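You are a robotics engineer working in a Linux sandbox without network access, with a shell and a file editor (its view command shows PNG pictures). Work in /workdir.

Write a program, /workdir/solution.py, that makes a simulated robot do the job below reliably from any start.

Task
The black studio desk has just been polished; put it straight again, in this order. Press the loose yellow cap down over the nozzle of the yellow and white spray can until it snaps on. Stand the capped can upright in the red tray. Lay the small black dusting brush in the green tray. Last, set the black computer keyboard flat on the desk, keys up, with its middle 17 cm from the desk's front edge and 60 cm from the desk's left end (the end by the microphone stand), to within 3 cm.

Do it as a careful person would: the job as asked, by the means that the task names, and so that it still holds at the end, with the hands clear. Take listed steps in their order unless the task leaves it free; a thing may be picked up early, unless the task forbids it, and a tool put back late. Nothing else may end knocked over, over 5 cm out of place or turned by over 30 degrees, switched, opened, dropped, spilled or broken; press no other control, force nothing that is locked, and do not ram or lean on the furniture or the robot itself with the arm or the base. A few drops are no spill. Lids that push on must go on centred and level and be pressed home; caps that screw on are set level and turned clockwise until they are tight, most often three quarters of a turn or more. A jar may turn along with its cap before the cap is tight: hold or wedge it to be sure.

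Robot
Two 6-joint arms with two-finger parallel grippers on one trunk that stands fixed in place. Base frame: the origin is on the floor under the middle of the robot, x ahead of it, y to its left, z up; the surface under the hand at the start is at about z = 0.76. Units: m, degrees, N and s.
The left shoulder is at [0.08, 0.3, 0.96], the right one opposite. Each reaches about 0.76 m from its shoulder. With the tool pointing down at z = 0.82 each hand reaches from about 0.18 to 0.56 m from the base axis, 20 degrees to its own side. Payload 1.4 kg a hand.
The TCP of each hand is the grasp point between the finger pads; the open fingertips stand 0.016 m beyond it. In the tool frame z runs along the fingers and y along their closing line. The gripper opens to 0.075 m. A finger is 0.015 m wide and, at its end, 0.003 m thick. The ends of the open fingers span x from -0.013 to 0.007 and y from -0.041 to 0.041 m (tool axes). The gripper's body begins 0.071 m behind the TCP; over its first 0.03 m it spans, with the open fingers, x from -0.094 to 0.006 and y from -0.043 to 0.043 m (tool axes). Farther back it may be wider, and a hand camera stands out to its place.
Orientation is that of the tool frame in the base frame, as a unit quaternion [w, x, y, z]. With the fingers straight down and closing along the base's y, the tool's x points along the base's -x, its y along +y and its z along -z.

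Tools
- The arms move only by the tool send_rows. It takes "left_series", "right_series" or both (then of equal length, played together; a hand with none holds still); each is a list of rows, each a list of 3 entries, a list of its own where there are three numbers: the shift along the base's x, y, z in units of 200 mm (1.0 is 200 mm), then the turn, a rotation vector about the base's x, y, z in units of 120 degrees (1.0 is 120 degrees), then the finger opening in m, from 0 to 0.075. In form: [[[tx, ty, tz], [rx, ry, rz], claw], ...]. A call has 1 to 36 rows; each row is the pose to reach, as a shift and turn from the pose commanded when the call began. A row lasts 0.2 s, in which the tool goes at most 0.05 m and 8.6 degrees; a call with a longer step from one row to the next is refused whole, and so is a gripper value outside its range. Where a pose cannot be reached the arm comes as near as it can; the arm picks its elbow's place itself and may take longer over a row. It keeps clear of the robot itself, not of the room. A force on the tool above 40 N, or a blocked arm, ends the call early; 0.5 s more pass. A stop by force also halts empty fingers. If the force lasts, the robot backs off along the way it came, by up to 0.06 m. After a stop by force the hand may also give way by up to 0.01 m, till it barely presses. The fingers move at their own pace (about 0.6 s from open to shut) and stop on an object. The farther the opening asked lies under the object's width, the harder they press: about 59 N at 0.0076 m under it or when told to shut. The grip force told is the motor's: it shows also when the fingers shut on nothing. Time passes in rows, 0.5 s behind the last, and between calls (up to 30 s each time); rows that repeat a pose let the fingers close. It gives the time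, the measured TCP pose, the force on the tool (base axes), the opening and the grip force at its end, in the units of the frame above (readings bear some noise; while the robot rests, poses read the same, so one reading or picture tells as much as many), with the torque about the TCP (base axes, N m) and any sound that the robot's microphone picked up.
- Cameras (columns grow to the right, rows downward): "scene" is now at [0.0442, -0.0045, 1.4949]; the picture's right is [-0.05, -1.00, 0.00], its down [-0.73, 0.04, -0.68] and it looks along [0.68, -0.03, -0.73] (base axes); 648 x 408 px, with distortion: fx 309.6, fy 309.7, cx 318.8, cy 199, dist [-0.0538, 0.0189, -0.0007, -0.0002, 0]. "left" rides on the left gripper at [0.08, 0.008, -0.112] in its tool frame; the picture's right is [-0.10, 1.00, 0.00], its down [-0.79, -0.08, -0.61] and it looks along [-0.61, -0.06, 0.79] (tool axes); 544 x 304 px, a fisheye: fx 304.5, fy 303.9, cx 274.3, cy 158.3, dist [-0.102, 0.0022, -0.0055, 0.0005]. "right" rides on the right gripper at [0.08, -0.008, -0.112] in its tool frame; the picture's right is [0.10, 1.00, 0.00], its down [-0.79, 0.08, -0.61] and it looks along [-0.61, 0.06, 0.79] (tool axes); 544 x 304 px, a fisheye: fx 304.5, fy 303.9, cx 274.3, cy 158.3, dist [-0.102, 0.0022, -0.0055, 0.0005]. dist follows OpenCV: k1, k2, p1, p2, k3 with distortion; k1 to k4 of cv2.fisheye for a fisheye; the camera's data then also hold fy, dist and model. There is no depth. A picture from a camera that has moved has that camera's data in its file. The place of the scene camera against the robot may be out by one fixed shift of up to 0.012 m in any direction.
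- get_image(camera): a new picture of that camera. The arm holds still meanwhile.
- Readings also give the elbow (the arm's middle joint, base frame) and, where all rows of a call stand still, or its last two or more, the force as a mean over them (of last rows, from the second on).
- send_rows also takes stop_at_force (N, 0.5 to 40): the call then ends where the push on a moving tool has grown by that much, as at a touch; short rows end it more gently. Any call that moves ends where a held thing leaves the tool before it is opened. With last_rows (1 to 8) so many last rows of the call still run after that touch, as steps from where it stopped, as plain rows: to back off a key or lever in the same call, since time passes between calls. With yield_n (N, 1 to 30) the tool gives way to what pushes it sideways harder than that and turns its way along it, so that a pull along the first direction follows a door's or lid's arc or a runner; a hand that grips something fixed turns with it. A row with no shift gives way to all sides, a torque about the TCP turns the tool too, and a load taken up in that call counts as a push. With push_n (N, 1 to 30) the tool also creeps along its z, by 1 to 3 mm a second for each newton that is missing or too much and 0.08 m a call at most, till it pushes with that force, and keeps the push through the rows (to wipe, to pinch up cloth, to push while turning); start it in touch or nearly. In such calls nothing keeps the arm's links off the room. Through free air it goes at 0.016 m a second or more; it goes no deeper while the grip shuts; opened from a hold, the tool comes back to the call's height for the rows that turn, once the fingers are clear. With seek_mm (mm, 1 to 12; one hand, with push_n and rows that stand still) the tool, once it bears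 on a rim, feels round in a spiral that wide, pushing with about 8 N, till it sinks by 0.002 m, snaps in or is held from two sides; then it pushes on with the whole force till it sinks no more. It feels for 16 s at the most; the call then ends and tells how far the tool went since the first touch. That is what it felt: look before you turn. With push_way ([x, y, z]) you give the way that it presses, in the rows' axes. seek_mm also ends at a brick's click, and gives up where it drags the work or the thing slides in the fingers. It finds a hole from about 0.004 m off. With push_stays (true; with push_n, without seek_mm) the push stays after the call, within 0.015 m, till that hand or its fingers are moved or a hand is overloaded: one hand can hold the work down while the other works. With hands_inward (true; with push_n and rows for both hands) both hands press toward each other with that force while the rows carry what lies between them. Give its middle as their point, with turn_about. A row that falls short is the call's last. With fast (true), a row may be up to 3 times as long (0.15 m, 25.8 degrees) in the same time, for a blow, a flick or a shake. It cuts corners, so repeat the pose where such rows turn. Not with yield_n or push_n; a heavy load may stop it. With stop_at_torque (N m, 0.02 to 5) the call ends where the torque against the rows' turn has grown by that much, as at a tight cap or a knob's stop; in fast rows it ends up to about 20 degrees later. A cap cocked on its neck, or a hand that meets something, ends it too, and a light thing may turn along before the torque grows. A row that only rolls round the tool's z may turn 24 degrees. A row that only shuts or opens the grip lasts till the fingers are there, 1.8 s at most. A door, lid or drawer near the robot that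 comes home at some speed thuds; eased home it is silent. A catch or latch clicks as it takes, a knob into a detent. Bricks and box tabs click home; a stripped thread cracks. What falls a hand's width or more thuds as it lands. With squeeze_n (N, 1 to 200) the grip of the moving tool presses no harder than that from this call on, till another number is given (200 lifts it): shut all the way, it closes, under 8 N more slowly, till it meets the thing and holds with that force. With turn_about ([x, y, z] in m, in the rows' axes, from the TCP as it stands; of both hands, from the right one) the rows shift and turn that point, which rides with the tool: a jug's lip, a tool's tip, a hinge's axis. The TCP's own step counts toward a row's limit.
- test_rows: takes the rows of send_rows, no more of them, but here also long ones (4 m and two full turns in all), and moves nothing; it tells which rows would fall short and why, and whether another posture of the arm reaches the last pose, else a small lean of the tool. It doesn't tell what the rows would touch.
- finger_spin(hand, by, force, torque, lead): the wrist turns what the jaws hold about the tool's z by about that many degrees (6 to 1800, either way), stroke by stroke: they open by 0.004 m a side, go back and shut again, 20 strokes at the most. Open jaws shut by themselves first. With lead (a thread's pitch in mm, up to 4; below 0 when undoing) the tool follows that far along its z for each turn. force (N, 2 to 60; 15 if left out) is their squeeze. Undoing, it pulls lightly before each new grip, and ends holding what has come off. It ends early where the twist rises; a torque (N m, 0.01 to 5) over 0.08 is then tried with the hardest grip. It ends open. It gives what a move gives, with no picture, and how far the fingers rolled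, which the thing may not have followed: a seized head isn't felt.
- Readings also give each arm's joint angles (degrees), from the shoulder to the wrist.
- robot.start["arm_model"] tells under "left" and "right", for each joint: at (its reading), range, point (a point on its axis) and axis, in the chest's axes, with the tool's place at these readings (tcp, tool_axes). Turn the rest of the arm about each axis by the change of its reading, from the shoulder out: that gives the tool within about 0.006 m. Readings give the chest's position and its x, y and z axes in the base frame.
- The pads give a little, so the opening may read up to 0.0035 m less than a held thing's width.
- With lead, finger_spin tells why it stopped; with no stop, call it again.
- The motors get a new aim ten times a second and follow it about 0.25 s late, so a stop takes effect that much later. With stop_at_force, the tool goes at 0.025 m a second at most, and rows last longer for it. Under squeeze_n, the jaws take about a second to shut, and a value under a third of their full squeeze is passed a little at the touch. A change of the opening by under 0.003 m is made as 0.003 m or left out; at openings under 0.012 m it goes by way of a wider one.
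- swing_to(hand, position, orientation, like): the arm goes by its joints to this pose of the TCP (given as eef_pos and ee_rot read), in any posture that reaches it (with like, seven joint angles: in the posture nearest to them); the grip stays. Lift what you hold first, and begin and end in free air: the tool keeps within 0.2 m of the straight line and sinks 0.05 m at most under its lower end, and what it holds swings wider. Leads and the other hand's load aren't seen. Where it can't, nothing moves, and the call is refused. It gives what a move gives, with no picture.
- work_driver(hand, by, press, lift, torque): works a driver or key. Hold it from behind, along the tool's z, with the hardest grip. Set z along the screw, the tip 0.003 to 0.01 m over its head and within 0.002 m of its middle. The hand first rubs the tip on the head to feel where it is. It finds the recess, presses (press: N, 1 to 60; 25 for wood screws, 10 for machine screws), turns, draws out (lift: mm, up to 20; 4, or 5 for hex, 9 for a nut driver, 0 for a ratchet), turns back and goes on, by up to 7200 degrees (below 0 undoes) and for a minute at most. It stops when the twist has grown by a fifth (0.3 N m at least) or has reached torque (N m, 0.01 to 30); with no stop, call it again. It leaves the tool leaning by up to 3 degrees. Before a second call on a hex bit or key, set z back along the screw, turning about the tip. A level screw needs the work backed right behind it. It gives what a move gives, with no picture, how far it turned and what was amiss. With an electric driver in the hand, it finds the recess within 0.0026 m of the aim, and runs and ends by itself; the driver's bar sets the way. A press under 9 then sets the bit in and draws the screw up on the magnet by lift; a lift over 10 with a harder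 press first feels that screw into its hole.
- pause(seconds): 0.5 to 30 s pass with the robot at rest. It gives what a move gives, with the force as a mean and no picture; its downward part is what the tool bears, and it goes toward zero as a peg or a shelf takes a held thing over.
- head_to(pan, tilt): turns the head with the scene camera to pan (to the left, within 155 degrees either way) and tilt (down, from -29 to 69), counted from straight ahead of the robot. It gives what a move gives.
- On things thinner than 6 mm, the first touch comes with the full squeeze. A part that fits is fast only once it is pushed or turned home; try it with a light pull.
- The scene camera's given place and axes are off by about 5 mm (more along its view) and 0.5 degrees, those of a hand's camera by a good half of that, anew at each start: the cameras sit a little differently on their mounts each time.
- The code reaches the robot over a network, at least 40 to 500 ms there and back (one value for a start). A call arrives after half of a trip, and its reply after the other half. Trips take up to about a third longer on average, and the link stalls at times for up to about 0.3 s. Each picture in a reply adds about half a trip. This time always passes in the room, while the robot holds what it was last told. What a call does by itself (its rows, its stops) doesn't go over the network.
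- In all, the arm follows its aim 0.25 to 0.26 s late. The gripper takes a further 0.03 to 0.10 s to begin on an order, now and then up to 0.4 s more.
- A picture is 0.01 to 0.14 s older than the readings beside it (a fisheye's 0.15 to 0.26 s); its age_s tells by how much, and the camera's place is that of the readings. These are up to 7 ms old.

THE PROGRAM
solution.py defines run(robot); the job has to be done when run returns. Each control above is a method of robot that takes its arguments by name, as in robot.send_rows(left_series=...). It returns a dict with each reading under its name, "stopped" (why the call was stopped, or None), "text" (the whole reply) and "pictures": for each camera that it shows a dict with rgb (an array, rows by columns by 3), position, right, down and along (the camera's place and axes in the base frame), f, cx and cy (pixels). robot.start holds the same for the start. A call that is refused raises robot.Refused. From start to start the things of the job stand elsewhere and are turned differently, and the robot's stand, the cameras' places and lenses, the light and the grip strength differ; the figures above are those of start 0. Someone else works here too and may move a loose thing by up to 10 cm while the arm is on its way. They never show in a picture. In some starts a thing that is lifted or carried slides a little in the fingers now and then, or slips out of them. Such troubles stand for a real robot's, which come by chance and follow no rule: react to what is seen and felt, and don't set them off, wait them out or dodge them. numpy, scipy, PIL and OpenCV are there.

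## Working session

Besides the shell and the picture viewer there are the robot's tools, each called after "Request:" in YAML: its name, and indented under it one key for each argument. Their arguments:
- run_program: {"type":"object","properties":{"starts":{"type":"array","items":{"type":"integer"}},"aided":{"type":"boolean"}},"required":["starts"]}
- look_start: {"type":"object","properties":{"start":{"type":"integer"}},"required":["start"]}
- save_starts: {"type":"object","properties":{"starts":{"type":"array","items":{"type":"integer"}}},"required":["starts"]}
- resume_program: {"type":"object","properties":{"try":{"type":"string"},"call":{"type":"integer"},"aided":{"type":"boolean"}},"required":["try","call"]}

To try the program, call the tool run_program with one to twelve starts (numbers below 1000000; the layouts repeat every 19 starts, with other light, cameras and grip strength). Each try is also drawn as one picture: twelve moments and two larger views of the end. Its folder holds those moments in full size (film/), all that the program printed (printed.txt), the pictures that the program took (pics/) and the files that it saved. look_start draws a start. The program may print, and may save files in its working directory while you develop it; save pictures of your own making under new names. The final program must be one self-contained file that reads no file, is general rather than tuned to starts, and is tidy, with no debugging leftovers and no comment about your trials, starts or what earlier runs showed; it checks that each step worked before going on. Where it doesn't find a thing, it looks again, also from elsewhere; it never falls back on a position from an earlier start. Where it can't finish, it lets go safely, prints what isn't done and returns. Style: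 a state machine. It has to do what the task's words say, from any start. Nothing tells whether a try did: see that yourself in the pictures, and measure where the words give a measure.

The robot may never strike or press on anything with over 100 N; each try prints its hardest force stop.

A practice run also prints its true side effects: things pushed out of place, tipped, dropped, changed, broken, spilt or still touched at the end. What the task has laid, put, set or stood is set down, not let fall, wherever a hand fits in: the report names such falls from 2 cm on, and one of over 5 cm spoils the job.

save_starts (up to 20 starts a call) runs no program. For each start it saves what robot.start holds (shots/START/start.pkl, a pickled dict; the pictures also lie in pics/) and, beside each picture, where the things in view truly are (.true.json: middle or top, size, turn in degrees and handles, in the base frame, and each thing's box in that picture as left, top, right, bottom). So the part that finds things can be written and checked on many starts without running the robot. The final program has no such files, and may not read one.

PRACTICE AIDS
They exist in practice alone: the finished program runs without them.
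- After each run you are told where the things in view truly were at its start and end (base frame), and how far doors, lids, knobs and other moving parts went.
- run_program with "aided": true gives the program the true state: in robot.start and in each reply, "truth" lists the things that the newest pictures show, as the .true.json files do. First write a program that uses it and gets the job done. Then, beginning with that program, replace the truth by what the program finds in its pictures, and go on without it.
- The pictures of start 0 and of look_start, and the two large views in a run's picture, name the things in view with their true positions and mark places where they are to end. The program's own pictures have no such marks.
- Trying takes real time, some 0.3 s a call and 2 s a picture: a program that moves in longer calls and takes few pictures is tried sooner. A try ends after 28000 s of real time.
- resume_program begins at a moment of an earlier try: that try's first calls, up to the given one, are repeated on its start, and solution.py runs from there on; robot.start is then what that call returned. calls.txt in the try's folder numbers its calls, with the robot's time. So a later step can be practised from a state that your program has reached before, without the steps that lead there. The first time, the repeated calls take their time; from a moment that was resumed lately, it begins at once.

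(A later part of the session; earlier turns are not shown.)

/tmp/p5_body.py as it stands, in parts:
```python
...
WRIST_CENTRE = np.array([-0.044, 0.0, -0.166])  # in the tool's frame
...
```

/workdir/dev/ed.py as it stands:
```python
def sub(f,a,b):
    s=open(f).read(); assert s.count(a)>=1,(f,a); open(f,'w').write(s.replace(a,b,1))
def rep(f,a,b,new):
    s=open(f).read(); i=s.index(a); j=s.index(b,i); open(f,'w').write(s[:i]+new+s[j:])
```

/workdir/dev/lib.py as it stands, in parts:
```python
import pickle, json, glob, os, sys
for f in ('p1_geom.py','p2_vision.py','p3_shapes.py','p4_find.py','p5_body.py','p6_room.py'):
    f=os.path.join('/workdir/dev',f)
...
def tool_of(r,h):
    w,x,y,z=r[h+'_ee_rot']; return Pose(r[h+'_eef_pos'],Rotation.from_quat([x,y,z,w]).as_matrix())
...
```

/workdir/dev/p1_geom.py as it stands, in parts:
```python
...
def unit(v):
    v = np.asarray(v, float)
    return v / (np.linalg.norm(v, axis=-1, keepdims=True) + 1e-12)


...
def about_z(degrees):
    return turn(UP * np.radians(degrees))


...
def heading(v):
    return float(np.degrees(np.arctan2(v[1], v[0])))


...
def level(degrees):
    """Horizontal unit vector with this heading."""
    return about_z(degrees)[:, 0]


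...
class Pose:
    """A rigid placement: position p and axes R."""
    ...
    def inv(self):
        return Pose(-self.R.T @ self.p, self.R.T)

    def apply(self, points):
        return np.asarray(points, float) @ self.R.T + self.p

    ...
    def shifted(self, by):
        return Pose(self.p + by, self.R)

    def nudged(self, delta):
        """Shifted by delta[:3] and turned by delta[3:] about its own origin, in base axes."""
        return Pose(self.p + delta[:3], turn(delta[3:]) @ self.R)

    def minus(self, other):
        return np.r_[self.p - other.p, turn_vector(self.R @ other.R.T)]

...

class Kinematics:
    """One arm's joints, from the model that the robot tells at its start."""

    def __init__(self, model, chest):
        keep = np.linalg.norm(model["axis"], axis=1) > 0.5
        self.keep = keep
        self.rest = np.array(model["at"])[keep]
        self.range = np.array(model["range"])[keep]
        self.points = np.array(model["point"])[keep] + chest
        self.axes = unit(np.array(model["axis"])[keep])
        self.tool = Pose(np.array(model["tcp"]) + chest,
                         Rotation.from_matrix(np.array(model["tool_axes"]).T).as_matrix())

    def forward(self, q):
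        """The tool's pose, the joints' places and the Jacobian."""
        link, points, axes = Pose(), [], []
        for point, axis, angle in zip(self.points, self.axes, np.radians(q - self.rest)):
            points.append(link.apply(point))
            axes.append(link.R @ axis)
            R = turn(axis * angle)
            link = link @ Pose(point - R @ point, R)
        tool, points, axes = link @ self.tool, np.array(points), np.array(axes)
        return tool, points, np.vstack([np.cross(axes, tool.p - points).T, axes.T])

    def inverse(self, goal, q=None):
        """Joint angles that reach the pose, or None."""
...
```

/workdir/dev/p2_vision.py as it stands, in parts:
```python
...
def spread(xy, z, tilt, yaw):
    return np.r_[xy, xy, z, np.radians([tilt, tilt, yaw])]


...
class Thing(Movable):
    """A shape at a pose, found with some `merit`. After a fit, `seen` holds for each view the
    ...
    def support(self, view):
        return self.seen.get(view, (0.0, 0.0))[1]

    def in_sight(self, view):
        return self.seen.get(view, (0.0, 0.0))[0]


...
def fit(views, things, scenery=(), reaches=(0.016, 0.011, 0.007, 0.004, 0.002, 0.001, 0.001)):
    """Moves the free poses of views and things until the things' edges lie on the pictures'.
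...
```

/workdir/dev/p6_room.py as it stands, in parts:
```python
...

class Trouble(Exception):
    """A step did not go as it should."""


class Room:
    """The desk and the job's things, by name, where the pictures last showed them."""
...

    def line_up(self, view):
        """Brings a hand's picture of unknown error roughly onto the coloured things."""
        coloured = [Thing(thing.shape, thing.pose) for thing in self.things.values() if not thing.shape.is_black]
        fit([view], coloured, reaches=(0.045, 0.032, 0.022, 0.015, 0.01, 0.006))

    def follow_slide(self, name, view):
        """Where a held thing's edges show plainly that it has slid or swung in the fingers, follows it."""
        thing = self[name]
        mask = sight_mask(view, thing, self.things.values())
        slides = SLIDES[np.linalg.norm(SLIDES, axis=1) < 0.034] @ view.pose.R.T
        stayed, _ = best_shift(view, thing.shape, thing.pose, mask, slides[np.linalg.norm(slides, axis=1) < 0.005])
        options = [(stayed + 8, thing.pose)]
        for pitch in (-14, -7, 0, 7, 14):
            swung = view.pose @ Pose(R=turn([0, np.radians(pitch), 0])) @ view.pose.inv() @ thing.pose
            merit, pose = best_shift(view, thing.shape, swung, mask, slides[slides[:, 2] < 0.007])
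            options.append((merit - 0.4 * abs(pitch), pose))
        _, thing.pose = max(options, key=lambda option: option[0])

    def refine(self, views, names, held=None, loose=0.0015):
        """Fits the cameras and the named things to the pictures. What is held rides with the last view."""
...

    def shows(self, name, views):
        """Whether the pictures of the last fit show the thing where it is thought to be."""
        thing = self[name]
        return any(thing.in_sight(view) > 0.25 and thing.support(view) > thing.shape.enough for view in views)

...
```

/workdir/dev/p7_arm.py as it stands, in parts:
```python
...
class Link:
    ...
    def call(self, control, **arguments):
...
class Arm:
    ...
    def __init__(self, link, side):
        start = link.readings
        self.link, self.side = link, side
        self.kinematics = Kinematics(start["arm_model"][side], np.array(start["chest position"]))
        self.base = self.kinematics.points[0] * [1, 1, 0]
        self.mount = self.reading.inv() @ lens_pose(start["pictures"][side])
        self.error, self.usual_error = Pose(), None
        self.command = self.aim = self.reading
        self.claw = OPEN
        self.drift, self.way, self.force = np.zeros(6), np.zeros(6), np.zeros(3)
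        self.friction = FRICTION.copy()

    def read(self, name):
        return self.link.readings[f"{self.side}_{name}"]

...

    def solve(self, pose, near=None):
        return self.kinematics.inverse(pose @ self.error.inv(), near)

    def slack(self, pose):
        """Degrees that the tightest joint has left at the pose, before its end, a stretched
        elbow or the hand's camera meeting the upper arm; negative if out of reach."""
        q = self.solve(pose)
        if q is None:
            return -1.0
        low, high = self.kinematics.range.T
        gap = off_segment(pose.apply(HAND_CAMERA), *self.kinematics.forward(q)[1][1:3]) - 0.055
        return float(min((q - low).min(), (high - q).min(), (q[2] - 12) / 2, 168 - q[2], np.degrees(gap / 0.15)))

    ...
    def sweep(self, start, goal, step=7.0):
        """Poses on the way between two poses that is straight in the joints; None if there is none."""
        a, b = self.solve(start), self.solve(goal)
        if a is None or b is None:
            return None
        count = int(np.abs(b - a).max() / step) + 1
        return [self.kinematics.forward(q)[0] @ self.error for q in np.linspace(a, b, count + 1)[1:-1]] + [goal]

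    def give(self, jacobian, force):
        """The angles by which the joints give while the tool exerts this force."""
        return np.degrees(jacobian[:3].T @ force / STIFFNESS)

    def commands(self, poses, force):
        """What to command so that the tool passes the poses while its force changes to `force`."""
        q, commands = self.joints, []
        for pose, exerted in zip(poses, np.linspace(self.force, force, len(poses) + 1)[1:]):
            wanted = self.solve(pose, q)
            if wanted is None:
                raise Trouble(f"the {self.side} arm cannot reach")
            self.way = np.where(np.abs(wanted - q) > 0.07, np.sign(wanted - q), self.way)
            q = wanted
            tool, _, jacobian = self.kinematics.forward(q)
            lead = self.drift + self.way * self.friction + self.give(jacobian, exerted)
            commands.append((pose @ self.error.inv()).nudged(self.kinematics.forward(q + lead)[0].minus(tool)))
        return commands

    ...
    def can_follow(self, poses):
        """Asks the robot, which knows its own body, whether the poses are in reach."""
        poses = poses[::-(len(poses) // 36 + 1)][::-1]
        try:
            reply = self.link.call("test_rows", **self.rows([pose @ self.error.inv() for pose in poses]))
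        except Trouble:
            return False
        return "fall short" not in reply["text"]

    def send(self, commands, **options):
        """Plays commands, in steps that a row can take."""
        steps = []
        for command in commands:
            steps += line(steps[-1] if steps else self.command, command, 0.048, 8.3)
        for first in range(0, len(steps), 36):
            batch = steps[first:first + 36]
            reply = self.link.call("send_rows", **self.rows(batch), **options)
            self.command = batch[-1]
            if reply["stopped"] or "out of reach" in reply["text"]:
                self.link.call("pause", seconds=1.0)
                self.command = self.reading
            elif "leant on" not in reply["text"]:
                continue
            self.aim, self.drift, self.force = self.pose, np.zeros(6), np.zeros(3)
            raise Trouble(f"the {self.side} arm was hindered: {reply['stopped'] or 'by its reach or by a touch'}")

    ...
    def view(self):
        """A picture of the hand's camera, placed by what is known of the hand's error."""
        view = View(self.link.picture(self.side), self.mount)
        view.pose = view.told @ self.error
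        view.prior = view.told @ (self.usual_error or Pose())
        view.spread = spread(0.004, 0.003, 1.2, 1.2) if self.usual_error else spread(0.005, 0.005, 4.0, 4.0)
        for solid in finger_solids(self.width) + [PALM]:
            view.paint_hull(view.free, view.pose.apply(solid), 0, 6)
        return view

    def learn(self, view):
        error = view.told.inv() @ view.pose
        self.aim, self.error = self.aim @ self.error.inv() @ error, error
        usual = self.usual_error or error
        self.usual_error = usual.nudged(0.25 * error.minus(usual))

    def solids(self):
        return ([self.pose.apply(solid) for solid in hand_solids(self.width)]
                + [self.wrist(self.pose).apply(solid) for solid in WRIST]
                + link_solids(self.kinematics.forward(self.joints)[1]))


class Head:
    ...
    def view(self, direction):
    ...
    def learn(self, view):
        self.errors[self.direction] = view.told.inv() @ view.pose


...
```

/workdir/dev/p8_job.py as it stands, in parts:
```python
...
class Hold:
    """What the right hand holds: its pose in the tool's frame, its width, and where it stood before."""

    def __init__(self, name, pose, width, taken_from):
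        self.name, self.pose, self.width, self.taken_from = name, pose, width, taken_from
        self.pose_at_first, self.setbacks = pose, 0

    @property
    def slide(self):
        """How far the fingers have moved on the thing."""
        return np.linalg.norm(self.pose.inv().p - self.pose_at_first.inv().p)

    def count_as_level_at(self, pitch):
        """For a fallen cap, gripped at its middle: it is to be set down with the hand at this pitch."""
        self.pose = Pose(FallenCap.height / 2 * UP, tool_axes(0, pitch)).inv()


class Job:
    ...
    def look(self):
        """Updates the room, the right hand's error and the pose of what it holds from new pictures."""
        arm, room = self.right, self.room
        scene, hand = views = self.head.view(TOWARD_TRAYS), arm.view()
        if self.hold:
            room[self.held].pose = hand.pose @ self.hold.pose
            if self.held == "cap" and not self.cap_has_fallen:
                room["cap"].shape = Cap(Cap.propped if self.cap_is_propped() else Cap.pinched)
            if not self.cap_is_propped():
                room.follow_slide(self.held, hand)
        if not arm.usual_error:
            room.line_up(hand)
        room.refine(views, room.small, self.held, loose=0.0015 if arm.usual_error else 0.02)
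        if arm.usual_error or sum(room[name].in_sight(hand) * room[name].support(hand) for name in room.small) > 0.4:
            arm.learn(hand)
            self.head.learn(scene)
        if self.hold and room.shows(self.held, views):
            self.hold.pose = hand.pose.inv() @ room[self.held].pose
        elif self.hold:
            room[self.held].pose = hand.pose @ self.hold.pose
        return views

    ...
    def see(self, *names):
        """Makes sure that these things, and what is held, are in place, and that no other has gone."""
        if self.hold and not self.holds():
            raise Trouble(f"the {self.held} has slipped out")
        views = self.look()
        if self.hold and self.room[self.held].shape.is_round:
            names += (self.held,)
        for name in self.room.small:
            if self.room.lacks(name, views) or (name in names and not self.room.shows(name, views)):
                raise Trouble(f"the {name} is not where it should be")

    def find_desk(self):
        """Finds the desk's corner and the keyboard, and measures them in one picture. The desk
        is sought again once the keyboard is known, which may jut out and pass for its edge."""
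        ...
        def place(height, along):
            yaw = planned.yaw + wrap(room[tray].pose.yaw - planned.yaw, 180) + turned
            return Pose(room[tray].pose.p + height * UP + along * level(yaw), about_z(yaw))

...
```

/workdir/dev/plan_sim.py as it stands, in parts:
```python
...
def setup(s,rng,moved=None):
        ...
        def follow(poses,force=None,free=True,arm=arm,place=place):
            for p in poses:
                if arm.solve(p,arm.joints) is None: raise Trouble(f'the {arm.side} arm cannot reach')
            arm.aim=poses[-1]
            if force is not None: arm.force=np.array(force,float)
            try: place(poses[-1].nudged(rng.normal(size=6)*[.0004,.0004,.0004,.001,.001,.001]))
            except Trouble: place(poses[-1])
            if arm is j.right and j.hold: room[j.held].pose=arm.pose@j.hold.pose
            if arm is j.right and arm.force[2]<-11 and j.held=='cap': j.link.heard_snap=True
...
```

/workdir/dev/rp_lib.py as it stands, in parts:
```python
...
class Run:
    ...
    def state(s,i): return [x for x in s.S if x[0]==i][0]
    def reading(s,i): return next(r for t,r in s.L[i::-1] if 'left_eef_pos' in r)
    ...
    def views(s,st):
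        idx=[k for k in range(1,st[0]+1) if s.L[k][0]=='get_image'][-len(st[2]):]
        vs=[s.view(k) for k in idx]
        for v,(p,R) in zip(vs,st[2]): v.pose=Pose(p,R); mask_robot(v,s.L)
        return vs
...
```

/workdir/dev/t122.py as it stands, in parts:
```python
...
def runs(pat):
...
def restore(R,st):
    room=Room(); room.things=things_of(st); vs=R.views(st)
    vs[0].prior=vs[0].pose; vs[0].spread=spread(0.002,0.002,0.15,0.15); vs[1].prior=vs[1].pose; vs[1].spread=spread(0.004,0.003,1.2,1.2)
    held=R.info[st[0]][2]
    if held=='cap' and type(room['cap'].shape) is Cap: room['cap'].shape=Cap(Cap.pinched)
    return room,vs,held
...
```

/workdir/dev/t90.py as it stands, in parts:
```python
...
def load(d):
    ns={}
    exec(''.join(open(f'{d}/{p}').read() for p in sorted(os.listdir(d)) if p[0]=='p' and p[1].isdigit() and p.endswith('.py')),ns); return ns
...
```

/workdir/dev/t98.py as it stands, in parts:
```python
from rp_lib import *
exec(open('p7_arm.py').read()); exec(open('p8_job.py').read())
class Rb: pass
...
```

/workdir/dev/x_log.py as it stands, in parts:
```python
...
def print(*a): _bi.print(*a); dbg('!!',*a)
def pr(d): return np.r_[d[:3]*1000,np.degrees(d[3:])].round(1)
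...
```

```bash
cd /workdir/dev && cat > e_tmp.py <<'E'
from ed import *
sub('p6_room.py','''    def shows(self, name, views):''','''    def measure(self, views, held, loose):
        """Refines all small things. If the hand's picture then disagrees with them, as it may after a
        wide turn of the wrist, the hand is fitted again from places round about, and last as at first."""
        movers = [*views, *(self[name] for name in self.small)]
        before, hand = [mover.pose for mover in movers], (views[-1], self.things.get(held))
        for shift in (0.0, *(0.018 * level(way) for way in range(0, 360, 45)), 0.0):
            for mover, pose in zip(movers, before):
                mover.pose = pose.shifted(shift * (mover in hand))
            self.refine(views, self.small, held, loose)
            if self.agreement(views[-1]) > AGREES_WELL:
                return

    def agreement(self, view):
        """The share of the standing things' edges that the last fit found; near 1 if few are in sight."""
        standing = [self[name] for name in self.small if not self[name].carrier]
        return np.average([1.0, *(thing.support(view) for thing in standing)],
                          weights=[0.4, *(thing.in_sight(view) for thing in standing)])

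    def shows(self, name, views):''')
sub('p6_room.py','''

class Trouble''','''AGREES_WELL, AGREES_AT_ALL = 0.76, 0.58  # see Room.agreement


class Trouble''')
sub('p8_job.py','''        room.refine(views, room.small, self.held, loose=0.0015 if arm.usual_error else 0.02)
        if arm.usual_error or sum(room[name].in_sight(hand) * room[name].support(hand) for name in room.small) > 0.4:
''','''        room.measure(views, self.held, loose=0.0015 if arm.usual_error else 0.02)
        evidence = sum(room[name].in_sight(hand) * room[name].support(hand) for name in room.small)
        if room.agreement(hand) > AGREES_AT_ALL and (arm.usual_error or evidence > 0.4):
''')
sub('p8_job.py','''                raise Trouble(f"the {name} is not where it should be")
''','''                raise Trouble(f"the {name} is not where it should be")
        if self.room.agreement(views[-1]) <= AGREES_AT_ALL:
            raise Trouble("the hand is not where it should be")
''')
E
python e_tmp.py; sed -n 5,14p p6_room.py; cat > t124.py <<'E'
from t122 import *
import time
for run,i in (('049_start17',135),('049_start17',147),('049_start17',161),('046_start93',136),('046_start93',141),('049_start100',143),('049_start5',147),('049_start4',134),('048_start111',139),('046_start95',130),('033_start62',129),('033_start62',141),('039_start81',138),('039_start78',135),('034_start74',133),('033_start64',74)):
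    R=next(runs(run)); st=R.state(i); room,vs,held=restore(R,st)
    if (run,i)==('049_start17',135): vs[0].pose=vs[0].prior=vs[0].told@R.views(R.state(114))[0].told.inv()@R.views(R.state(114))[0].pose
    p=vs[1].pose; n=[0]; rf=room.refine
    def f(*a): n[0]+=1; rf(*a); sc.append(round(room.agreement(vs[1]),2))
    sc=[]; room.refine=f; t=time.time(); room.measure(vs,held,0.0015)
    print(run,i,*sc,'moved',pr(vs[1].pose.minus(p)),' '.join('%s %.1f/%.1f'%(n[:3],*room[n].seen[vs[1]]) for n in room.small),'%.1fs'%(time.time()-t))
E
OMP_NUM_THREADS=1 python t124.py
```

```text
EQUIPMENT = [Shape(block((0.39, 0.9), (-2.0, 0.3), (0, 0.8))),  # in the desk's frame: the shelf,
             Shape(block((0.22, 0.9), (-2.0, -1.35), (0, 0.21))),  # the instruments on the right,
             Shape(block((-0.1, 0.9), (0.03, 0.5), (-0.7, 0.8)))]  # the microphone stand
STAND = Shape(block((-0.3, 0.158), (-0.43, 0.43), (0, 0.857)))  # what the robot keeps free round its stand
LEVEL_SHIFTS = lattice(np.arange(-12, 13), np.arange(-12, 13), 0) * 0.001  # by which the brush is sought,
SLIDES = lattice(np.arange(-22, 23), (-1, 0, 1), np.arange(-22, 23)) * 0.0015  # and a held thing, in the tool's axes
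AGREES_WELL, AGREES_AT_ALL = 0.76, 0.58  # see Room.agreement


class Trouble(Exception):
049_start17 135 0.5 0.44 0.7 0.69 0.7 0.35 0.48 0.42 0.5 0.5 moved [0.9 2.5 2.  0.1 1.1 0.1] can 0.2/0.1 red 0.5/0.3 gre 0.6/0.3 bru 1.0/0.6 2.8s
049_start17 147 0.32 0.43 0.48 0.35 0.4 0.49 0.35 0.34 0.38 0.32 moved [ 0.7 -0.9  0.8  0.3  1.1 -0. ] can 0.7/0.1 red 0.6/0.0 gre 0.5/0.0 bru 1.0/0.6 2.8s
049_start17 161 0.42 0.3 0.41 0.59 0.6 0.38 0.45 0.4 0.45 0.42 moved [0.5 7.7 3.3 0.5 1.2 1.6] can 0.2/0.2 red 0.6/0.1 gre 0.4/0.0 bru 1.0/0.6 1.7s
046_start93 136 0.47 0.33 0.47 0.73 0.7 0.29 0.46 0.47 0.47 0.47 moved [0.6 1.6 1.5 0.3 1.  0.2] can 0.1/0.1 red 0.6/0.3 gre 0.6/0.2 bru 1.0/0.5 1.7s
046_start93 141 0.8 moved [-0.7  1.  -5.7  0.7 -2.4 -0.3] can 0.2/0.4 red 0.5/1.0 gre 0.4/0.5 bru 1.0/0.8 0.2s
049_start100 143 0.64 0.9 moved [ 8.9 -4.   4.4 -3.4 -2.   0.3] can 0.1/1.0 red 0.2/0.9 gre 0.6/0.9 bru 1.0/0.8 0.4s
049_start5 147 0.88 moved [-1.   2.   2.3 -3.7 -1.8  0.3] can 0.1/1.0 red 0.2/1.0 gre 0.6/1.0 bru 1.0/0.7 0.2s
049_start4 134 0.6 0.61 0.55 0.52 0.53 0.66 0.63 0.62 0.62 0.6 moved [ 4.1  0.3  1.3  0.2  0.  -0.3] can 0.2/1.0 red 0.4/0.8 gre 0.5/0.5 bru 0.8/0.3 1.9s
048_start111 139 0.69 0.66 0.66 0.69 0.69 0.71 0.7 0.49 0.64 0.69 moved [-0.1  0.3  0.  -0.1 -0.  -0.1] can 0.2/1.0 red 0.2/0.5 gre 0.9/1.0 bru 1.0/0.3 1.7s
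046_start95 130 0.69 0.7 0.69 0.69 0.69 0.69 0.69 0.7 0.7 0.69 moved [-0.7  0.7  0.3  0.1  0.  -0.1] can 0.1/1.0 red 0.5/0.9 gre 1.0/1.0 bru 1.0/0.1 1.9s
033_start62 129 0.63 0.88 moved [ 3.7 -6.   5.9 -3.2 -1.8  1.6] can 0.1/1.0 red 0.3/1.0 gre 0.6/0.9 bru 1.0/0.8 0.4s
033_start62 141 0.73 0.79 moved [ 6.8 -3.4  6.8 -2.3 -0.6  0.5] can 0.1/1.0 red 0.2/0.9 gre 0.4/0.6 bru 1.0/0.8 0.3s
039_start81 138 0.63 0.73 0.63 0.55 0.63 0.51 0.63 0.55 0.87 moved [-1.3  2.   2.2 -4.2 -2.6  0.2] can 0.1/1.0 red 0.2/1.0 gre 0.6/0.9 bru 1.0/0.7 1.8s
039_start78 135 0.68 0.64 0.67 0.68 0.68 0.73 0.76 moved [-7.6 -1.2 -5.4  0.8 -1.6 -0.2] can 0.0/0.0 red 0.2/0.9 gre 0.6/0.9 bru 1.0/0.5 1.6s
034_start74 133 0.74 0.85 moved [ 2.3 -4.6 -3.2  4.5 -1.4 -0.3] can 0.2/1.0 red 0.5/1.0 gre 0.6/0.9 bru 1.0/0.7 0.5s
033_start64 74 0.94 moved [ 4.1  1.9  8.4  0.5 -1.9 -0.4] can 0.3/1.0 cap 0.6/1.0 red 0.0/0.0 gre 0.4/0.9 bru 0.0/0.0 0.2s
```

```bash
cd /workdir/dev && cat > t125.py <<'E'
from t122 import *
import time
WIDE=spread(0.008,0.005,4.0,4.0)
def variant(room,vs,held,shifts,lineup,wide=WIDE):
    movers=[*vs,*(room[n] for n in room.small)]; before=[m.pose for m in movers]; hand=(vs[-1],room.things.get(held)); sc=[]
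    vs[-1].spread=wide
    for shift in shifts:
        for m,p in zip(movers,before): m.pose=p.shifted(shift*(m in hand))
        if lineup: room.line_up(vs[-1])
        room.refine(vs,room.small,held); sc.append(round(room.agreement(vs[-1]),2))
        if sc[-1]>0.76: break
    return sc
RING=[0.0]+[0.018*level(w) for w in range(0,360,45)]
if __name__=='__main__':
  for run,i in (('049_start17',135),('049_start17',147),('049_start17',161),('049_start17',173),('049_start17',188),('046_start93',136),('046_start93',141),('049_start100',143),('049_start5',147),('049_start4',134),('033_start62',129),('033_start62',141),('039_start81',138),('039_start78',135),('034_start74',133)):
    R=next(runs(run)); st=R.state(i); print(run,i,end=' ')
    for lineup in (True,False):
        room,vs,held=restore(R,st)
        if (run,i)==('049_start17',135): vs[0].pose=vs[0].prior=vs[0].told@R.views(R.state(114))[0].told.inv()@R.views(R.state(114))[0].pose
        p=vs[1].pose; sc=variant(room,vs,held,RING,lineup)
        print('|',*sc,*([pr(vs[1].pose.minus(p)).round().astype(int),'bru %.1f'%room['brush'].support(vs[1])] if sc[-1]>.76 else []),end=' ')
    print()
E
OMP_NUM_THREADS=1 python t125.py
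```

```text
049_start17 135 | 0.9 [-2 12 -6  6 -4  0] bru 0.8 | 0.56 0.45 0.69 0.7 0.7 0.43 0.47 0.46 0.51 
049_start17 147 | 0.76 0.75 0.74 0.76 0.44 0.44 0.75 0.77 [ 29 -15  -2  -6  -4  -1] bru 0.8 | 0.35 0.48 0.48 0.42 0.4 0.45 0.41 0.35 0.38 
049_start17 161 | 0.9 [  0  19 -10   4  -2   0] bru 0.8 | 0.47 0.41 0.53 0.57 0.57 0.35 0.47 0.42 0.43 
049_start17 173 | 0.56 0.83 [ 23 -16 -10  -3  -5  -2] bru 0.6 | 0.38 0.5 0.37 0.34 0.35 0.37 0.36 0.38 0.42 
049_start17 188 | 0.89 [-2 17 -6  6 -3  1] bru 0.8 | 0.45 0.39 0.6 0.82 [-2 22 -7  0 -2  1] bru 0.8 
046_start93 136 | 0.77 [-5 14 -8  3 -4  0] bru 0.8 | 0.5 0.36 0.51 0.72 0.74 0.31 0.46 0.4 0.5 
046_start93 141 | 0.98 [  0  -2 -11   3  -4   0] bru 1.0 | 0.97 [  0  -2 -11   3  -4   0] bru 1.0 
049_start100 143 | 0.86 [11 -4  3 -4 -2  0] bru 0.8 | 0.63 0.87 [11 -4  3 -4 -2  0] bru 0.8 
049_start5 147 | 0.88 [-1  3  2 -4 -2  0] bru 0.7 | 0.89 [-1  3  2 -4 -2  0] bru 0.7 
049_start4 134 | 0.58 0.59 0.59 0.6 0.58 0.58 0.59 0.59 0.59 | 0.57 0.56 0.56 0.57 0.58 0.67 0.53 0.61 0.59 
033_start62 129 | 0.86 [ 4 -7  5 -3 -2  2] bru 0.8 | 0.65 0.87 [ 4 -7  5 -3 -2  2] bru 0.8 
033_start62 141 | 0.94 [-1  2  0 -5 -2  1] bru 0.9 | 0.75 0.82 [ 7 -3  8 -3  0  0] bru 0.8 
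039_start81 138 | 0.89 [-1  3  1 -5 -2  0] bru 0.8 | 0.64 0.76 0.61 0.58 0.64 0.59 0.64 0.57 0.89 [-1  3  1 -5 -2  0] bru 0.8 
039_start78 135 | 0.69 0.74 0.75 0.7 0.74 0.74 0.66 0.69 0.71 | 0.7 0.67 0.66 0.68 0.68 0.7 0.71 0.6 0.64 
034_start74 133 | 0.96 [ 0 -4 -1  5 -1  0] bru 0.9 | 0.77 [-2 -3 -1  4 -2  0] bru 0.8 
```

```bash
cd /workdir/dev && cat > t126.py <<'E'
from t125 import *
out=[]
for R in runs('0[34]*_start*'):
    if int(R.name[:3]) not in (33,34,35,39,46,48,49): continue
    st0=R.L[0][1]; K=Kinematics(st0['arm_model']['right'],np.array(st0['chest position'])); rows=[]
    for st in R.S:
        state,k,held,l=R.info[st[0]]
        if k>1 or state in('stand_can','seat_cap','press_cap'): continue
        room,vs,held=restore(R,st)
        if held: continue
        p=vs[1].pose; sc=variant(room,vs,held,[0.0],True,spread(0.01,0.008,6,6))
        w=sum(room[n].in_sight(vs[1]) for n in room.small if n!='brush')
        rd=R.reading(st[0]); told=tool_of(rd,'right'); q=np.array(rd['right_joint angles'])[K.keep]
        if sc[0]>0.83 and w>0.6: rows.append((st[0],told.p,told.R,vs[1].pose.p,vs[1].pose.R,q,K.forward(q)[2],state,p.p,p.R))
    out.append((R.name,rows))
pickle.dump(out,open('looks_err.pkl','wb'))
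E
time OMP_NUM_THREADS=1 python t126.py
cat > t121.py <<'E'
from lib import *
D=pickle.load(open('looks_err.pkl','rb')); res=[]
def preds(a,b):
    ta,Ta,tb=Pose(a[1],a[2]),Pose(a[8],a[9]),Pose(b[1],b[2]); e=ta.inv()@Ta; da=Ta.minus(ta); P={'tool':tb@e}
    w=lambda t:about_z(heading(t.apply(WRIST_CENTRE)-[0.06,-0.3,0])); W=w(tb)@w(ta).T
    P['polar']=tb.nudged(np.kron(np.eye(2),W)@da)
    for lam in (0.003,0.01,0.03):
        # joint offsets + base shift, least norm
        A=lambda J:np.c_[J*np.radians(1.2),np.eye(6)[:,:3]*lam]
        x=np.linalg.pinv(A(a[6]))@da; P['joint+%g'%lam]=tb.nudged(A(b[6])@x)
    return P
for name,rows in D:
    if name=='049_start17': continue
    for b in rows:
        a=[r for r in rows if r[0]<b[0] and r[7] in('take_cap','fetch_can') and r[7]!=b[7]]
        if not a: continue
        a=a[-1]; Tb=Pose(b[3],b[4])
        res.append((abs(a[5][5]-b[5][5]),{k:(np.linalg.norm(p.apply([0,0,0.0])-Tb.apply([0,0,0.0]))*1000,np.degrees(np.linalg.norm(p.minus(Tb)[3:]))) for k,p in preds(a,b).items()}))
for lo,hi in ((0,20),(20,50),(50,400)):
    r=[x for k,x in res if lo<=k<hi]; print(lo,hi,len(r))
    for k in r[0]:
        v=np.array([x[k] for x in r]); print('   ',k,'mm',np.percentile(v[:,0],[50,90,100]).round(1),'deg',np.percentile(v[:,1],[50,90,100]).round(1))
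E
python t121.py
```

```text
0 20 170
    tool mm [ 4.   8.1 12.3] deg [0.7 1.6 5.3]
    polar mm [ 3.9  7.8 12.3] deg [0.9 1.9 5.3]
    joint+0.003 mm [3.4 5.9 9.1] deg [0.7 1.8 5.3]
    joint+0.01 mm [3.5 6.2 8.2] deg [0.7 1.7 5.3]
    joint+0.03 mm [ 3.5  6.7 10. ] deg [0.7 1.6 5.3]
20 50 57
    tool mm [ 4.4 11.1 14.3] deg [1.9 3.2 3.4]
    polar mm [ 5.  11.7 17.9] deg [1.2 1.8 2.7]
    joint+0.003 mm [ 5.   8.8 13.4] deg [1.  1.8 2. ]
    joint+0.01 mm [ 5.3  7.9 10.1] deg [1.1 1.8 2.2]
    joint+0.03 mm [5.7 8.2 9.9] deg [1.1 1.8 2.3]
50 400 59
    tool mm [ 7.5 10.5 12.8] deg [2.3 5.7 6.4]
    polar mm [ 7.9 11.3 14.6] deg [1.4 3.5 4.3]
    joint+0.003 mm [6.  8.6 9.8] deg [1.  1.6 2.2]
    joint+0.01 mm [ 6.1  8.9 10.9] deg [1.  1.8 2.7]
    joint+0.03 mm [ 6.6  9.7 11.9] deg [1.1 2.  2.9]
real	2m30.357s
user	2m26.099s
sys	0m2.713s
```

```bash
cd /workdir/dev && cat > t127.py <<'E'
from lib import *
D=pickle.load(open('looks_err.pkl','rb'))
def ev(sq,lam,tl,gain):
    res=[]
    for name,rows in D:
        if name=='049_start17': continue
        usual=None; x=None; last=None
        for r in rows:
            t,T,Tl=Pose(r[1],r[2]),Pose(r[3],r[4]),Pose(r[8],r[9])
            A=np.c_[r[6]*np.radians(sq),np.eye(6,3)*lam,np.r_[t.R*tl,np.zeros((3,3))]]
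            if x is not None and np.abs(r[5]-last).max()>12:
                res.append([abs(r[5][5]-last[5])]+[f(d) for y in (x,usual) for d in [t.nudged(A@y).minus(T)] for f in (lambda d:np.linalg.norm(d[:3])*1000,lambda d:np.degrees(np.linalg.norm(d[3:])))])
            u=np.zeros(12) if usual is None else usual
            x=u+np.linalg.pinv(A)@(T.minus(t)-A@u); usual=x if usual is None else usual+gain*(x-usual); last=r[5]
    res=np.array(res); return ' | '.join(' '.join('%4.1f/%4.1f'%tuple(np.percentile(res[m][:,k],[50,95])) for k in (1,2,3,4)) for m in (res[:,0]<30,res[:,0]>=30))
for sq,lam,tl,g in ((1.2,.003,0,.25),(1.2,.006,0,.25),(1.2,.01,0,.25),(1.2,.02,0,.25),(1.2,.006,.003,.25),(1.2,.006,.006,.25),(1.2,.006,0,.5),(np.array([.6,.6,.6,1.5,1.5,1.5]),.006,0,.25),(np.array([1.5,1.5,1.5,.8,1,1]),.006,0,.25)):
    print(sq,lam,tl,g,'\t',ev(sq,lam,tl,g))
E
python t127.py; grep -n "error" p7_arm.py p8_job.py x_*.py plan_sim.py | grep -v "self.errors" | cut -c1-170
```

```text
1.2 0.003 0 0.25 	  4.1/ 8.8  1.4/ 2.3  3.5/ 9.3  1.2/ 2.2 |  5.5/ 9.6  1.0/ 1.8  4.8/10.6  0.9/ 1.9
1.2 0.006 0 0.25 	  4.1/ 9.9  1.4/ 2.2  3.6/ 9.9  1.2/ 2.2 |  5.3/ 8.9  0.9/ 1.8  5.0/ 9.5  0.9/ 2.0
1.2 0.01 0 0.25 	  4.0/10.9  1.4/ 2.2  3.6/10.3  1.2/ 2.2 |  5.2/ 9.0  1.0/ 1.9  4.9/ 9.1  0.9/ 2.1
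1.2 0.02 0 0.25 	  4.1/10.8  1.4/ 2.3  3.7/10.5  1.2/ 2.2 |  5.1/ 9.3  1.0/ 2.0  4.8/ 9.1  0.9/ 2.2
1.2 0.006 0.003 0.25 	  3.9/10.5  1.4/ 2.2  3.6/10.3  1.2/ 2.2 |  5.0/ 9.2  1.0/ 1.8  4.6/10.3  0.9/ 2.0
1.2 0.006 0.006 0.25 	  4.2/10.6  1.4/ 2.2  3.8/11.2  1.2/ 2.2 |  5.1/13.4  0.9/ 1.9  5.4/12.3  0.9/ 2.0
1.2 0.006 0 0.5 	  4.1/10.0  1.4/ 2.2  3.6/ 9.2  1.3/ 2.2 |  5.3/ 8.9  0.9/ 1.8  5.3/ 9.1  1.0/ 1.9
[0.6 0.6 0.6 1.5 1.5 1.5] 0.006 0 0.25 	  3.1/ 7.8  1.4/ 2.3  2.9/ 6.8  1.2/ 2.2 |  4.9/ 8.9  0.9/ 1.8  4.2/ 8.3  0.9/ 1.8
[1.5 1.5 1.5 0.8 1.  1. ] 0.006 0 0.25 	  4.5/11.9  1.4/ 2.3  4.0/11.9  1.2/ 2.2 |  6.2/ 9.8  1.0/ 1.9  5.3/10.5  0.9/ 2.1
p7_arm.py:34:    """One arm. Poses are true ones: `error` leads from the tool as read to the tool as seen.
p7_arm.py:44:        self.error, self.usual_error = Pose(), None
p7_arm.py:60:        return self.reading @ self.error
p7_arm.py:71:        return self.kinematics.inverse(pose @ self.error.inv(), near)
p7_arm.py:115:        return [self.kinematics.forward(q)[0] @ self.error for q in np.linspace(a, b, count + 1)[1:-1]] + [goal]
p7_arm.py:132:            commands.append((pose @ self.error.inv()).nudged(self.kinematics.forward(q + lead)[0].minus(tool)))
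p7_arm.py:148:            reply = self.link.call("test_rows", **self.rows([pose @ self.error.inv() for pose in poses]))
p7_arm.py:235:        """A picture of the hand's camera, placed by what is known of the hand's error."""
p7_arm.py:237:        view.pose = view.told @ self.error
p7_arm.py:238:        view.prior = view.told @ (self.usual_error or Pose())
p7_arm.py:239:        view.spread = spread(0.004, 0.003, 1.2, 1.2) if self.usual_error else spread(0.005, 0.005, 4.0, 4.0)
p7_arm.py:245:        error = view.told.inv() @ view.pose
p7_arm.py:246:        self.aim, self.error = self.aim @ self.error.inv() @ error, error
p7_arm.py:247:        usual = self.usual_error or error
p7_arm.py:248:        self.usual_error = usual.nudged(0.25 * error.minus(usual))
p7_arm.py:257:    """The scene camera. For each direction, `errors` lead from its pose as told to its pose as fitted."""
p8_job.py:104:        """Updates the room, the right hand's error and the pose of what it holds from new pictures."""
p8_job.py:113:        if not arm.usual_error:
p8_job.py:115:        room.measure(views, self.held, loose=0.0015 if arm.usual_error else 0.02)
p8_job.py:117:        if room.agreement(hand) > AGREES_AT_ALL and (arm.usual_error or evidence > 0.4):
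p8_job.py:376:        if arm.usual_error and TOWARD_CORNER not in self.head.errors:
p8_job.py:380:            if complete and arm.usual_error:
x_arm.py:15:        s.l=link; s.side=side; s.cmd=s.read; s.claw=min(.075,s.get('grip_width')); s.error=Pose()
x_arm.py:21:    def pose(s): return s.read@s.error
x_arm.py:35:        g=goal@s.error.inv(); P=s.path(s.cmd,g,step)
x_arm.py:50:    def learn(s,v): s.error=v.told.inv()@v.pose; print(len(LOG)-1,'  error',pr(s.error.minus(Pose())))
x_dbg.py:11:    dbg('   L',len(LOG)-1,'err',pr(self.right.error.minus(Pose())),out,'inhand '+str((self.hold.pose.p*1000).round(1)) if self.held else '')
plan_sim.py:17:            r=pose@arm.error.inv(); q=arm.solve(pose,arm.joints)
plan_sim.py:39:        if not arm.usual_error:
plan_sim.py:40:            arm.aim=arm.aim@err; arm.error=arm.usual_error=err
```

```bash
cd /workdir/dev && sed -i '/^for sq,lam/d;/^    print(sq/d' t127.py && cat >> t127.py <<'E'
a=np.array
for sq,lam,tl,g in ((a([0,0,0,1,1,1]),.006,0,.25),(a([.3,.3,.3,1.5,1.5,1.5]),.006,0,.25),(a([.3,.3,.3,1.5,1.5,1.5]),.003,0,.25),(a([.6,.3,.3,2,1,2]),.004,0,.25),(a([.6,.6,.6,2,1,2]),.004,0,.25),(a([.6,.6,.6,2,1,2]),.004,.002,.25),(a([.6,.6,.6,2,2,2]),.006,0,.25)):
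    print(sq,lam,tl,g,'\t',ev(sq,lam,tl,g))
E
python t127.py
```

```text
[0 0 0 1 1 1] 0.006 0 0.25 	  3.2/ 7.2  1.4/ 2.3  2.8/ 6.3  1.2/ 2.2 |  4.7/ 8.8  0.9/ 1.9  4.3/ 8.5  0.9/ 1.7
[0.3 0.3 0.3 1.5 1.5 1.5] 0.006 0 0.25 	  3.2/ 7.5  1.4/ 2.3  2.8/ 6.1  1.2/ 2.2 |  4.9/ 8.6  0.9/ 1.8  4.2/ 7.8  0.9/ 1.7
[0.3 0.3 0.3 1.5 1.5 1.5] 0.003 0 0.25 	  3.1/ 7.6  1.4/ 2.3  2.8/ 6.4  1.2/ 2.2 |  4.8/ 8.9  0.9/ 1.8  4.2/ 7.9  0.9/ 1.8
[0.6 0.3 0.3 2.  1.  2. ] 0.004 0 0.25 	  3.1/ 7.4  1.4/ 2.3  2.8/ 6.2  1.2/ 2.2 |  4.9/ 8.6  0.9/ 1.7  4.0/ 7.8  0.9/ 1.8
[0.6 0.6 0.6 2.  1.  2. ] 0.004 0 0.25 	  3.1/ 7.6  1.4/ 2.3  2.9/ 7.1  1.2/ 2.2 |  4.7/ 8.9  1.0/ 1.7  4.1/ 8.6  0.9/ 1.8
[0.6 0.6 0.6 2.  1.  2. ] 0.004 0.002 0.25 	  3.1/ 7.5  1.4/ 2.3  2.8/ 7.0  1.2/ 2.2 |  4.5/ 9.5  0.9/ 1.7  4.3/ 8.8  0.9/ 1.8
[0.6 0.6 0.6 2.  2.  2. ] 0.006 0 0.25 	  3.1/ 7.6  1.4/ 2.3  2.8/ 6.6  1.2/ 2.2 |  4.9/ 8.9  0.9/ 1.8  4.1/ 8.1  0.9/ 1.8
```

```bash
cd /workdir/dev && cat > e_tmp.py <<'E'
from ed import *
rep('p1_geom.py','class Kinematics:','    def forward(self, q):','''class Kinematics:
    """One arm's joints, from the model that the robot tells at its start. `error` is a shift of
    the whole arm, then the degrees by which the three wrist joints stand beyond their readings."""

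    def __init__(self, model, chest, error=np.zeros(6)):
        keep = np.linalg.norm(model["axis"], axis=1) > 0.5
        self.keep, self.error = keep, error
        self.rest = np.array(model["at"])[keep] - np.r_[0, 0, 0, error[3:]]
        self.range = np.array(model["range"])[keep]
        self.points = np.array(model["point"])[keep] + chest + error[:3]
        self.axes = unit(np.array(model["axis"])[keep])
        self.tool = Pose(np.array(model["tcp"]) + chest + error[:3],
                         Rotation.from_matrix(np.array(model["tool_axes"]).T).as_matrix())

''')
f='p7_arm.py'
sub(f,'''    """One arm. Poses are true ones: `error` leads from the tool as read to the tool as seen.
    The joints are soft, so commands lead the wanted angles by `drift`, by the friction in each
    joint's `way`, and by what it takes to exert `force`."""''','''    """One arm. Poses are true ones: `kinematics` have the error that was last seen, `usual` its
    running mean, and `as_read` none. The joints are soft, so commands lead the wanted angles by
    `drift`, by the friction in each joint's `way`, and by what it takes to exert `force`."""''')
sub(f,'''        self.kinematics = Kinematics(start["arm_model"][side], np.array(start["chest position"]))
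''','''        self.with_error = functools.partial(Kinematics, start["arm_model"][side], np.array(start["chest position"]))
        self.kinematics = self.as_read = self.with_error()
        self.usual = None
''')
sub(f,"        self.error, self.usual_error = Pose(), None\n","")
sub(f,'''    @property
    def pose(self):
        return self.reading @ self.error
''','''    def corrected(self, reading, kinematics):
        return reading.nudged(kinematics.forward(self.joints)[0].minus(self.as_read.forward(self.joints)[0]))

    @property
    def pose(self):
        return self.corrected(self.reading, self.kinematics)
''')
sub(f,'''    def solve(self, pose, near=None):
        return self.kinematics.inverse(pose @ self.error.inv(), near)
''','''    def angles(self, poses):
        """The joints' angles, from the present ones on, as the tool passes the poses."""
        angles = [self.joints]
        for pose in poses:
            angles.append(self.kinematics.inverse(pose, angles[-1]))
            if angles[-1] is None:
                raise Trouble(f"the {self.side} arm cannot reach")
        return angles
''')
sub(f,"q = self.solve(pose)\n","q = self.kinematics.inverse(pose)\n")
sub(f,"a, b = self.solve(start), self.solve(goal)","a, b = self.kinematics.inverse(start), self.kinematics.inverse(goal)")
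sub(f,"self.kinematics.forward(q)[0] @ self.error for q","self.kinematics.forward(q)[0] for q")
rep(f,"        q, commands = self.joints, []","        return commands",'''        angles, forces, commands = self.angles(poses), np.linspace(self.force, force, len(poses) + 1), []
        for pose, before, q, exerted in zip(poses, angles, angles[1:], forces[1:]):
            self.way = np.where(np.abs(q - before) > 0.07, np.sign(q - before), self.way)
            tool, _, jacobian = self.kinematics.forward(q)
            lead = self.drift + self.way * self.friction + self.give(jacobian, exerted)
            commands.append(pose.nudged(self.as_read.forward(q + lead)[0].minus(tool)))
''')
rep(f,"        poses = poses[::-(len(poses) // 36 + 1)][::-1]","    def send(",'''        try:
            angles = self.angles(poses)[:0:-(len(poses) // 36 + 1)][::-1]
            reply = self.link.call("test_rows", **self.rows([self.as_read.forward(q)[0] for q in angles]))
        except Trouble:
            return False
        return "fall short" not in reply["text"]

''')
rep(f,"        view.pose = view.told @ self.error","        for solid in finger_solids",'''        view.pose = self.corrected(view.told, self.kinematics)
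        view.prior = self.corrected(view.told, self.usual or self.as_read)
        view.spread = spread(0.004, 0.003, 1.2, 1.2) if self.usual else UNKNOWN_HAND
''')
rep(f,"        error = view.told.inv() @ view.pose\n        self.aim","    def solids",'''        """Takes on the error that puts the hand where its picture was fitted."""
        before = self.pose
        for _ in range(2):
            effects = np.c_[np.eye(6, 3), np.radians(self.kinematics.forward(self.joints)[2][:, 3:])]
            miss = view.pose.minus(self.corrected(view.told, self.kinematics))
            self.kinematics = self.with_error(self.kinematics.error + np.linalg.solve(effects, miss))
        self.aim = self.aim.nudged(self.pose.minus(before))
        self.usual = self.with_error(0.75 * (self.usual or self.kinematics).error + 0.25 * self.kinematics.error)

''')
f='p6_room.py'
rep(f,"    def line_up(self, view):","    def follow_slide",'''    def line_up(self, view, held=None):
        """Brings a picture of unknown error roughly onto the coloured things. What is held goes along."""
        before, carried = view.pose, [self[held]] if held else []
        coloured = [Thing(thing.shape, thing.pose) for thing in self.things.values()
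                    if not thing.shape.is_black and thing not in carried]
        fit([view], coloured, carried, reaches=(0.045, 0.032, 0.022, 0.015, 0.01, 0.006))
        for thing in carried:
            thing.pose = view.pose @ before.inv() @ thing.pose

''')
rep(f,"    def measure(self, views","    def agreement",'''    def measure(self, views, held, loose):
        """Refines all small things. If the hand's picture then disagrees with them, it is lined up
        afresh; where that does not help, the first fit stands."""
        hand, movers = views[-1], [*views, *(self[name] for name in self.small)]
        before = [mover.pose for mover in movers]
        for hand.spread in (hand.spread, UNKNOWN_HAND, hand.spread):
            for mover, pose in zip(movers, before):
                mover.pose = pose
            if hand.spread is UNKNOWN_HAND:
                self.line_up(hand, held)
            self.refine(views, self.small, held, loose)
            if self.agreement(hand) > AGREES_WELL:
                return

''')
sub(f,'''        for hand.spread in (hand.spread, UNKNOWN_HAND, hand.spread):
            for mover, pose in zip(movers, before):
                mover.pose = pose
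            if hand.spread is UNKNOWN_HAND:
''','''        for play in (hand.spread, UNKNOWN_HAND, hand.spread):
            for mover, pose in zip(movers, before):
                mover.pose = pose
            hand.spread = play
            if play is UNKNOWN_HAND:
''')
sub(f,"AGREES_WELL, AGREES_AT_ALL = 0.76, 0.58  # see Room.agreement\n","UNKNOWN_HAND = spread(0.005, 0.005, 4.0, 4.0)  # how far from its readings it may be\nAGREES_WELL, AGREES_AT_ALL = 0.78, 0.58  # see Room.agreement\n")
f='p8_job.py'
sub(f,'''        if not arm.usual_error:
            room.line_up(hand)
''','')
s=open(f).read().replace('arm.usual_error','arm.usual'); open(f,'w').write(s)
sub('x_dbg.py',"pr(self.right.error.minus(Pose()))","(self.right.kinematics.error*[1000,1000,1000,1,1,1]).round(1),'agr %.2f'%room.agreement(views[1]),*(['AFRESH'] if views[1].spread is UNKNOWN_HAND else [])")
f='plan_sim.py'
sub(f,"r=pose@arm.error.inv(); q=arm.solve(pose,arm.joints)\n            if q is None: raise Trouble('cannot reach')","q=arm.angles([pose])[-1]; r=pose.nudged(arm.as_read.forward(q)[0].minus(arm.kinematics.forward(q)[0]))")
sub(f,"            for p in poses:\n                if arm.solve(p,arm.joints) is None: raise Trouble(f'the {arm.side} arm cannot reach')","            for p in poses: place(p)")
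sub(f,"        if not arm.usual_error:\n            arm.aim=arm.aim@err; arm.error=arm.usual_error=err","        if not arm.usual:\n            v=R(); v.told=arm.reading; v.pose=v.told@err; arm.learn(v); assert np.linalg.norm(arm.pose.minus(v.pose))<1e-4")
E
python e_tmp.py && grep -n "usual\|\.solve(\|\.error" p8_job.py p7_arm.py | cut -c1-150; awk 'length>120{print FILENAME": "FNR}' p?_*.py
cat > t124.py <<'E'
from t122 import *
for run,i in (('049_start17',135),('049_start17',161),('049_start17',188),('046_start93',136),('046_start93',141),('049_start100',143),('049_start5',147),('049_start4',134),('048_start111',139),('033_start62',129),('033_start62',141),('039_start81',138),('039_start78',135),('034_start74',133),('033_start64',74),('039_start84',126)):
    R=next(runs(run)); st=R.state(i); room,vs,held=restore(R,st)
    if (run,i)==('049_start17',135): vs[0].pose=vs[0].prior=vs[0].told@R.views(R.state(114))[0].told.inv()@R.views(R.state(114))[0].pose
    p=vs[1].pose; rf=room.refine
    def f(*a): rf(*a); sc.append(round(room.agreement(vs[1]),2))
    sc=[]; room.refine=f; room.measure(vs,held,0.0015)
    print(run,i,*sc,'moved',pr(vs[1].pose.minus(p)).round(),' '.join('%s %.1f/%.1f'%(n[:3],*room[n].seen[vs[1]]) for n in room.small))
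E
export OMP_NUM_THREADS=1; python t124.py; timeout 500 python plan_sim.py - 0 1 | cut -c1-200
```

```text
p8_job.py:113:        room.measure(views, self.held, loose=0.0015 if arm.usual else 0.02)
p8_job.py:115:        if room.agreement(hand) > AGREES_AT_ALL and (arm.usual or evidence > 0.4):
p8_job.py:374:        if arm.usual and TOWARD_CORNER not in self.head.errors:
p8_job.py:378:            if complete and arm.usual:
p7_arm.py:34:    """One arm. Poses are true ones: `kinematics` have the error that was last seen, `usual` its
p7_arm.py:43:        self.usual = None
p7_arm.py:201:        return np.degrees(np.linalg.solve(jacobian.T @ jacobian + 1e-5 * np.eye(6), jacobian.T @ delta))
p7_arm.py:244:        view.prior = self.corrected(view.told, self.usual or self.as_read)
p7_arm.py:245:        view.spread = spread(0.004, 0.003, 1.2, 1.2) if self.usual else UNKNOWN_HAND
p7_arm.py:256:            self.kinematics = self.with_error(self.kinematics.error + np.linalg.solve(effects, miss))
p7_arm.py:258:        self.usual = self.with_error(0.75 * (self.usual or self.kinematics).error + 0.25 * self.kinematics.error)
p7_arm.py:271:        self.errors, self.direction = {}, None
p7_arm.py:278:        view.pose = view.prior = view.told @ self.errors.get(direction, Pose())
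p7_arm.py:279:        view.spread = spread(0.002, 0.002, 0.15, 0.15) if direction in self.errors else spread(0.012, 0.008, 0.7, 0.6)
p7_arm.py:286:        self.errors[self.direction] = view.told.inv() @ view.pose
049_start17 135 0.5 0.9 moved [-2. 12. -7.  6. -4.  0.] can 0.2/0.9 red 0.6/0.9 gre 0.2/0.9 bru 1.0/0.9
049_start17 161 0.42 0.9 moved [  0.  18. -10.   4.  -2.   0.] can 0.1/1.0 red 0.6/1.0 gre 0.4/1.0 bru 0.9/0.8
049_start17 188 0.41 0.86 moved [-3. 14. -9.  5. -4.  2.] can 0.1/0.8 red 0.6/0.9 gre 0.0/0.0 bru 1.0/0.8
046_start93 136 0.47 0.9 moved [-4. 12. -7.  6. -4.  0.] can 0.1/0.9 red 0.6/0.9 gre 0.2/1.0 bru 1.0/0.8
046_start93 141 0.8 moved [-1.  1. -6.  1. -2. -0.] can 0.2/0.4 red 0.5/1.0 gre 0.4/0.5 bru 1.0/0.8
049_start100 143 0.64 0.89 moved [10. -4.  3. -4. -2.  0.] can 0.1/1.0 red 0.2/0.9 gre 0.6/0.9 bru 1.0/0.8
049_start5 147 0.88 moved [-1.  2.  2. -4. -2.  0.] can 0.1/1.0 red 0.2/1.0 gre 0.6/1.0 bru 1.0/0.7
049_start4 134 0.6 0.53 0.6 moved [ 4.  0.  1.  0.  0. -0.] can 0.2/1.0 red 0.4/0.8 gre 0.5/0.5 bru 0.8/0.3
048_start111 139 0.69 0.7 0.69 moved [-0.  0.  0. -0. -0. -0.] can 0.2/1.0 red 0.2/0.5 gre 0.9/1.0 bru 1.0/0.3
033_start62 129 0.63 0.88 moved [ 3. -6.  6. -3. -2.  2.] can 0.1/1.0 red 0.3/0.9 gre 0.6/0.9 bru 1.0/0.8
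033_start62 141 0.73 0.93 moved [-1.  2.  0. -5. -3.  1.] can 0.0/1.0 red 0.2/0.9 gre 0.4/0.9 bru 1.0/0.9
039_start81 138 0.63 0.9 moved [-1.  3.  1. -5. -2.  0.] can 0.1/1.0 red 0.2/1.0 gre 0.6/0.9 bru 1.0/0.8
039_start78 135 0.68 0.7 0.68 moved [ 1. -0. -1.  0. -0. -0.] can 0.0/0.0 red 0.2/0.4 gre 0.7/0.7 bru 1.0/0.6
034_start74 133 0.74 0.96 moved [-0. -3. -1.  5. -1.  0.] can 0.2/1.0 red 0.5/1.0 gre 0.6/1.0 bru 1.0/0.9
033_start64 74 0.94 moved [ 4.  2.  8.  0. -2. -0.] can 0.3/1.0 cap 0.6/1.0 red 0.0/0.0 gre 0.4/0.9 bru 0.0/0.0
039_start84 126 0.35 0.35 0.35 moved [ 0. -0.  1.  0.  1.  0.] cap 0.6/0.1 can 0.4/0.5 red 0.4/0.0 gre 0.6/0.1 bru 0.0/0.0
bad 0 of 19
```

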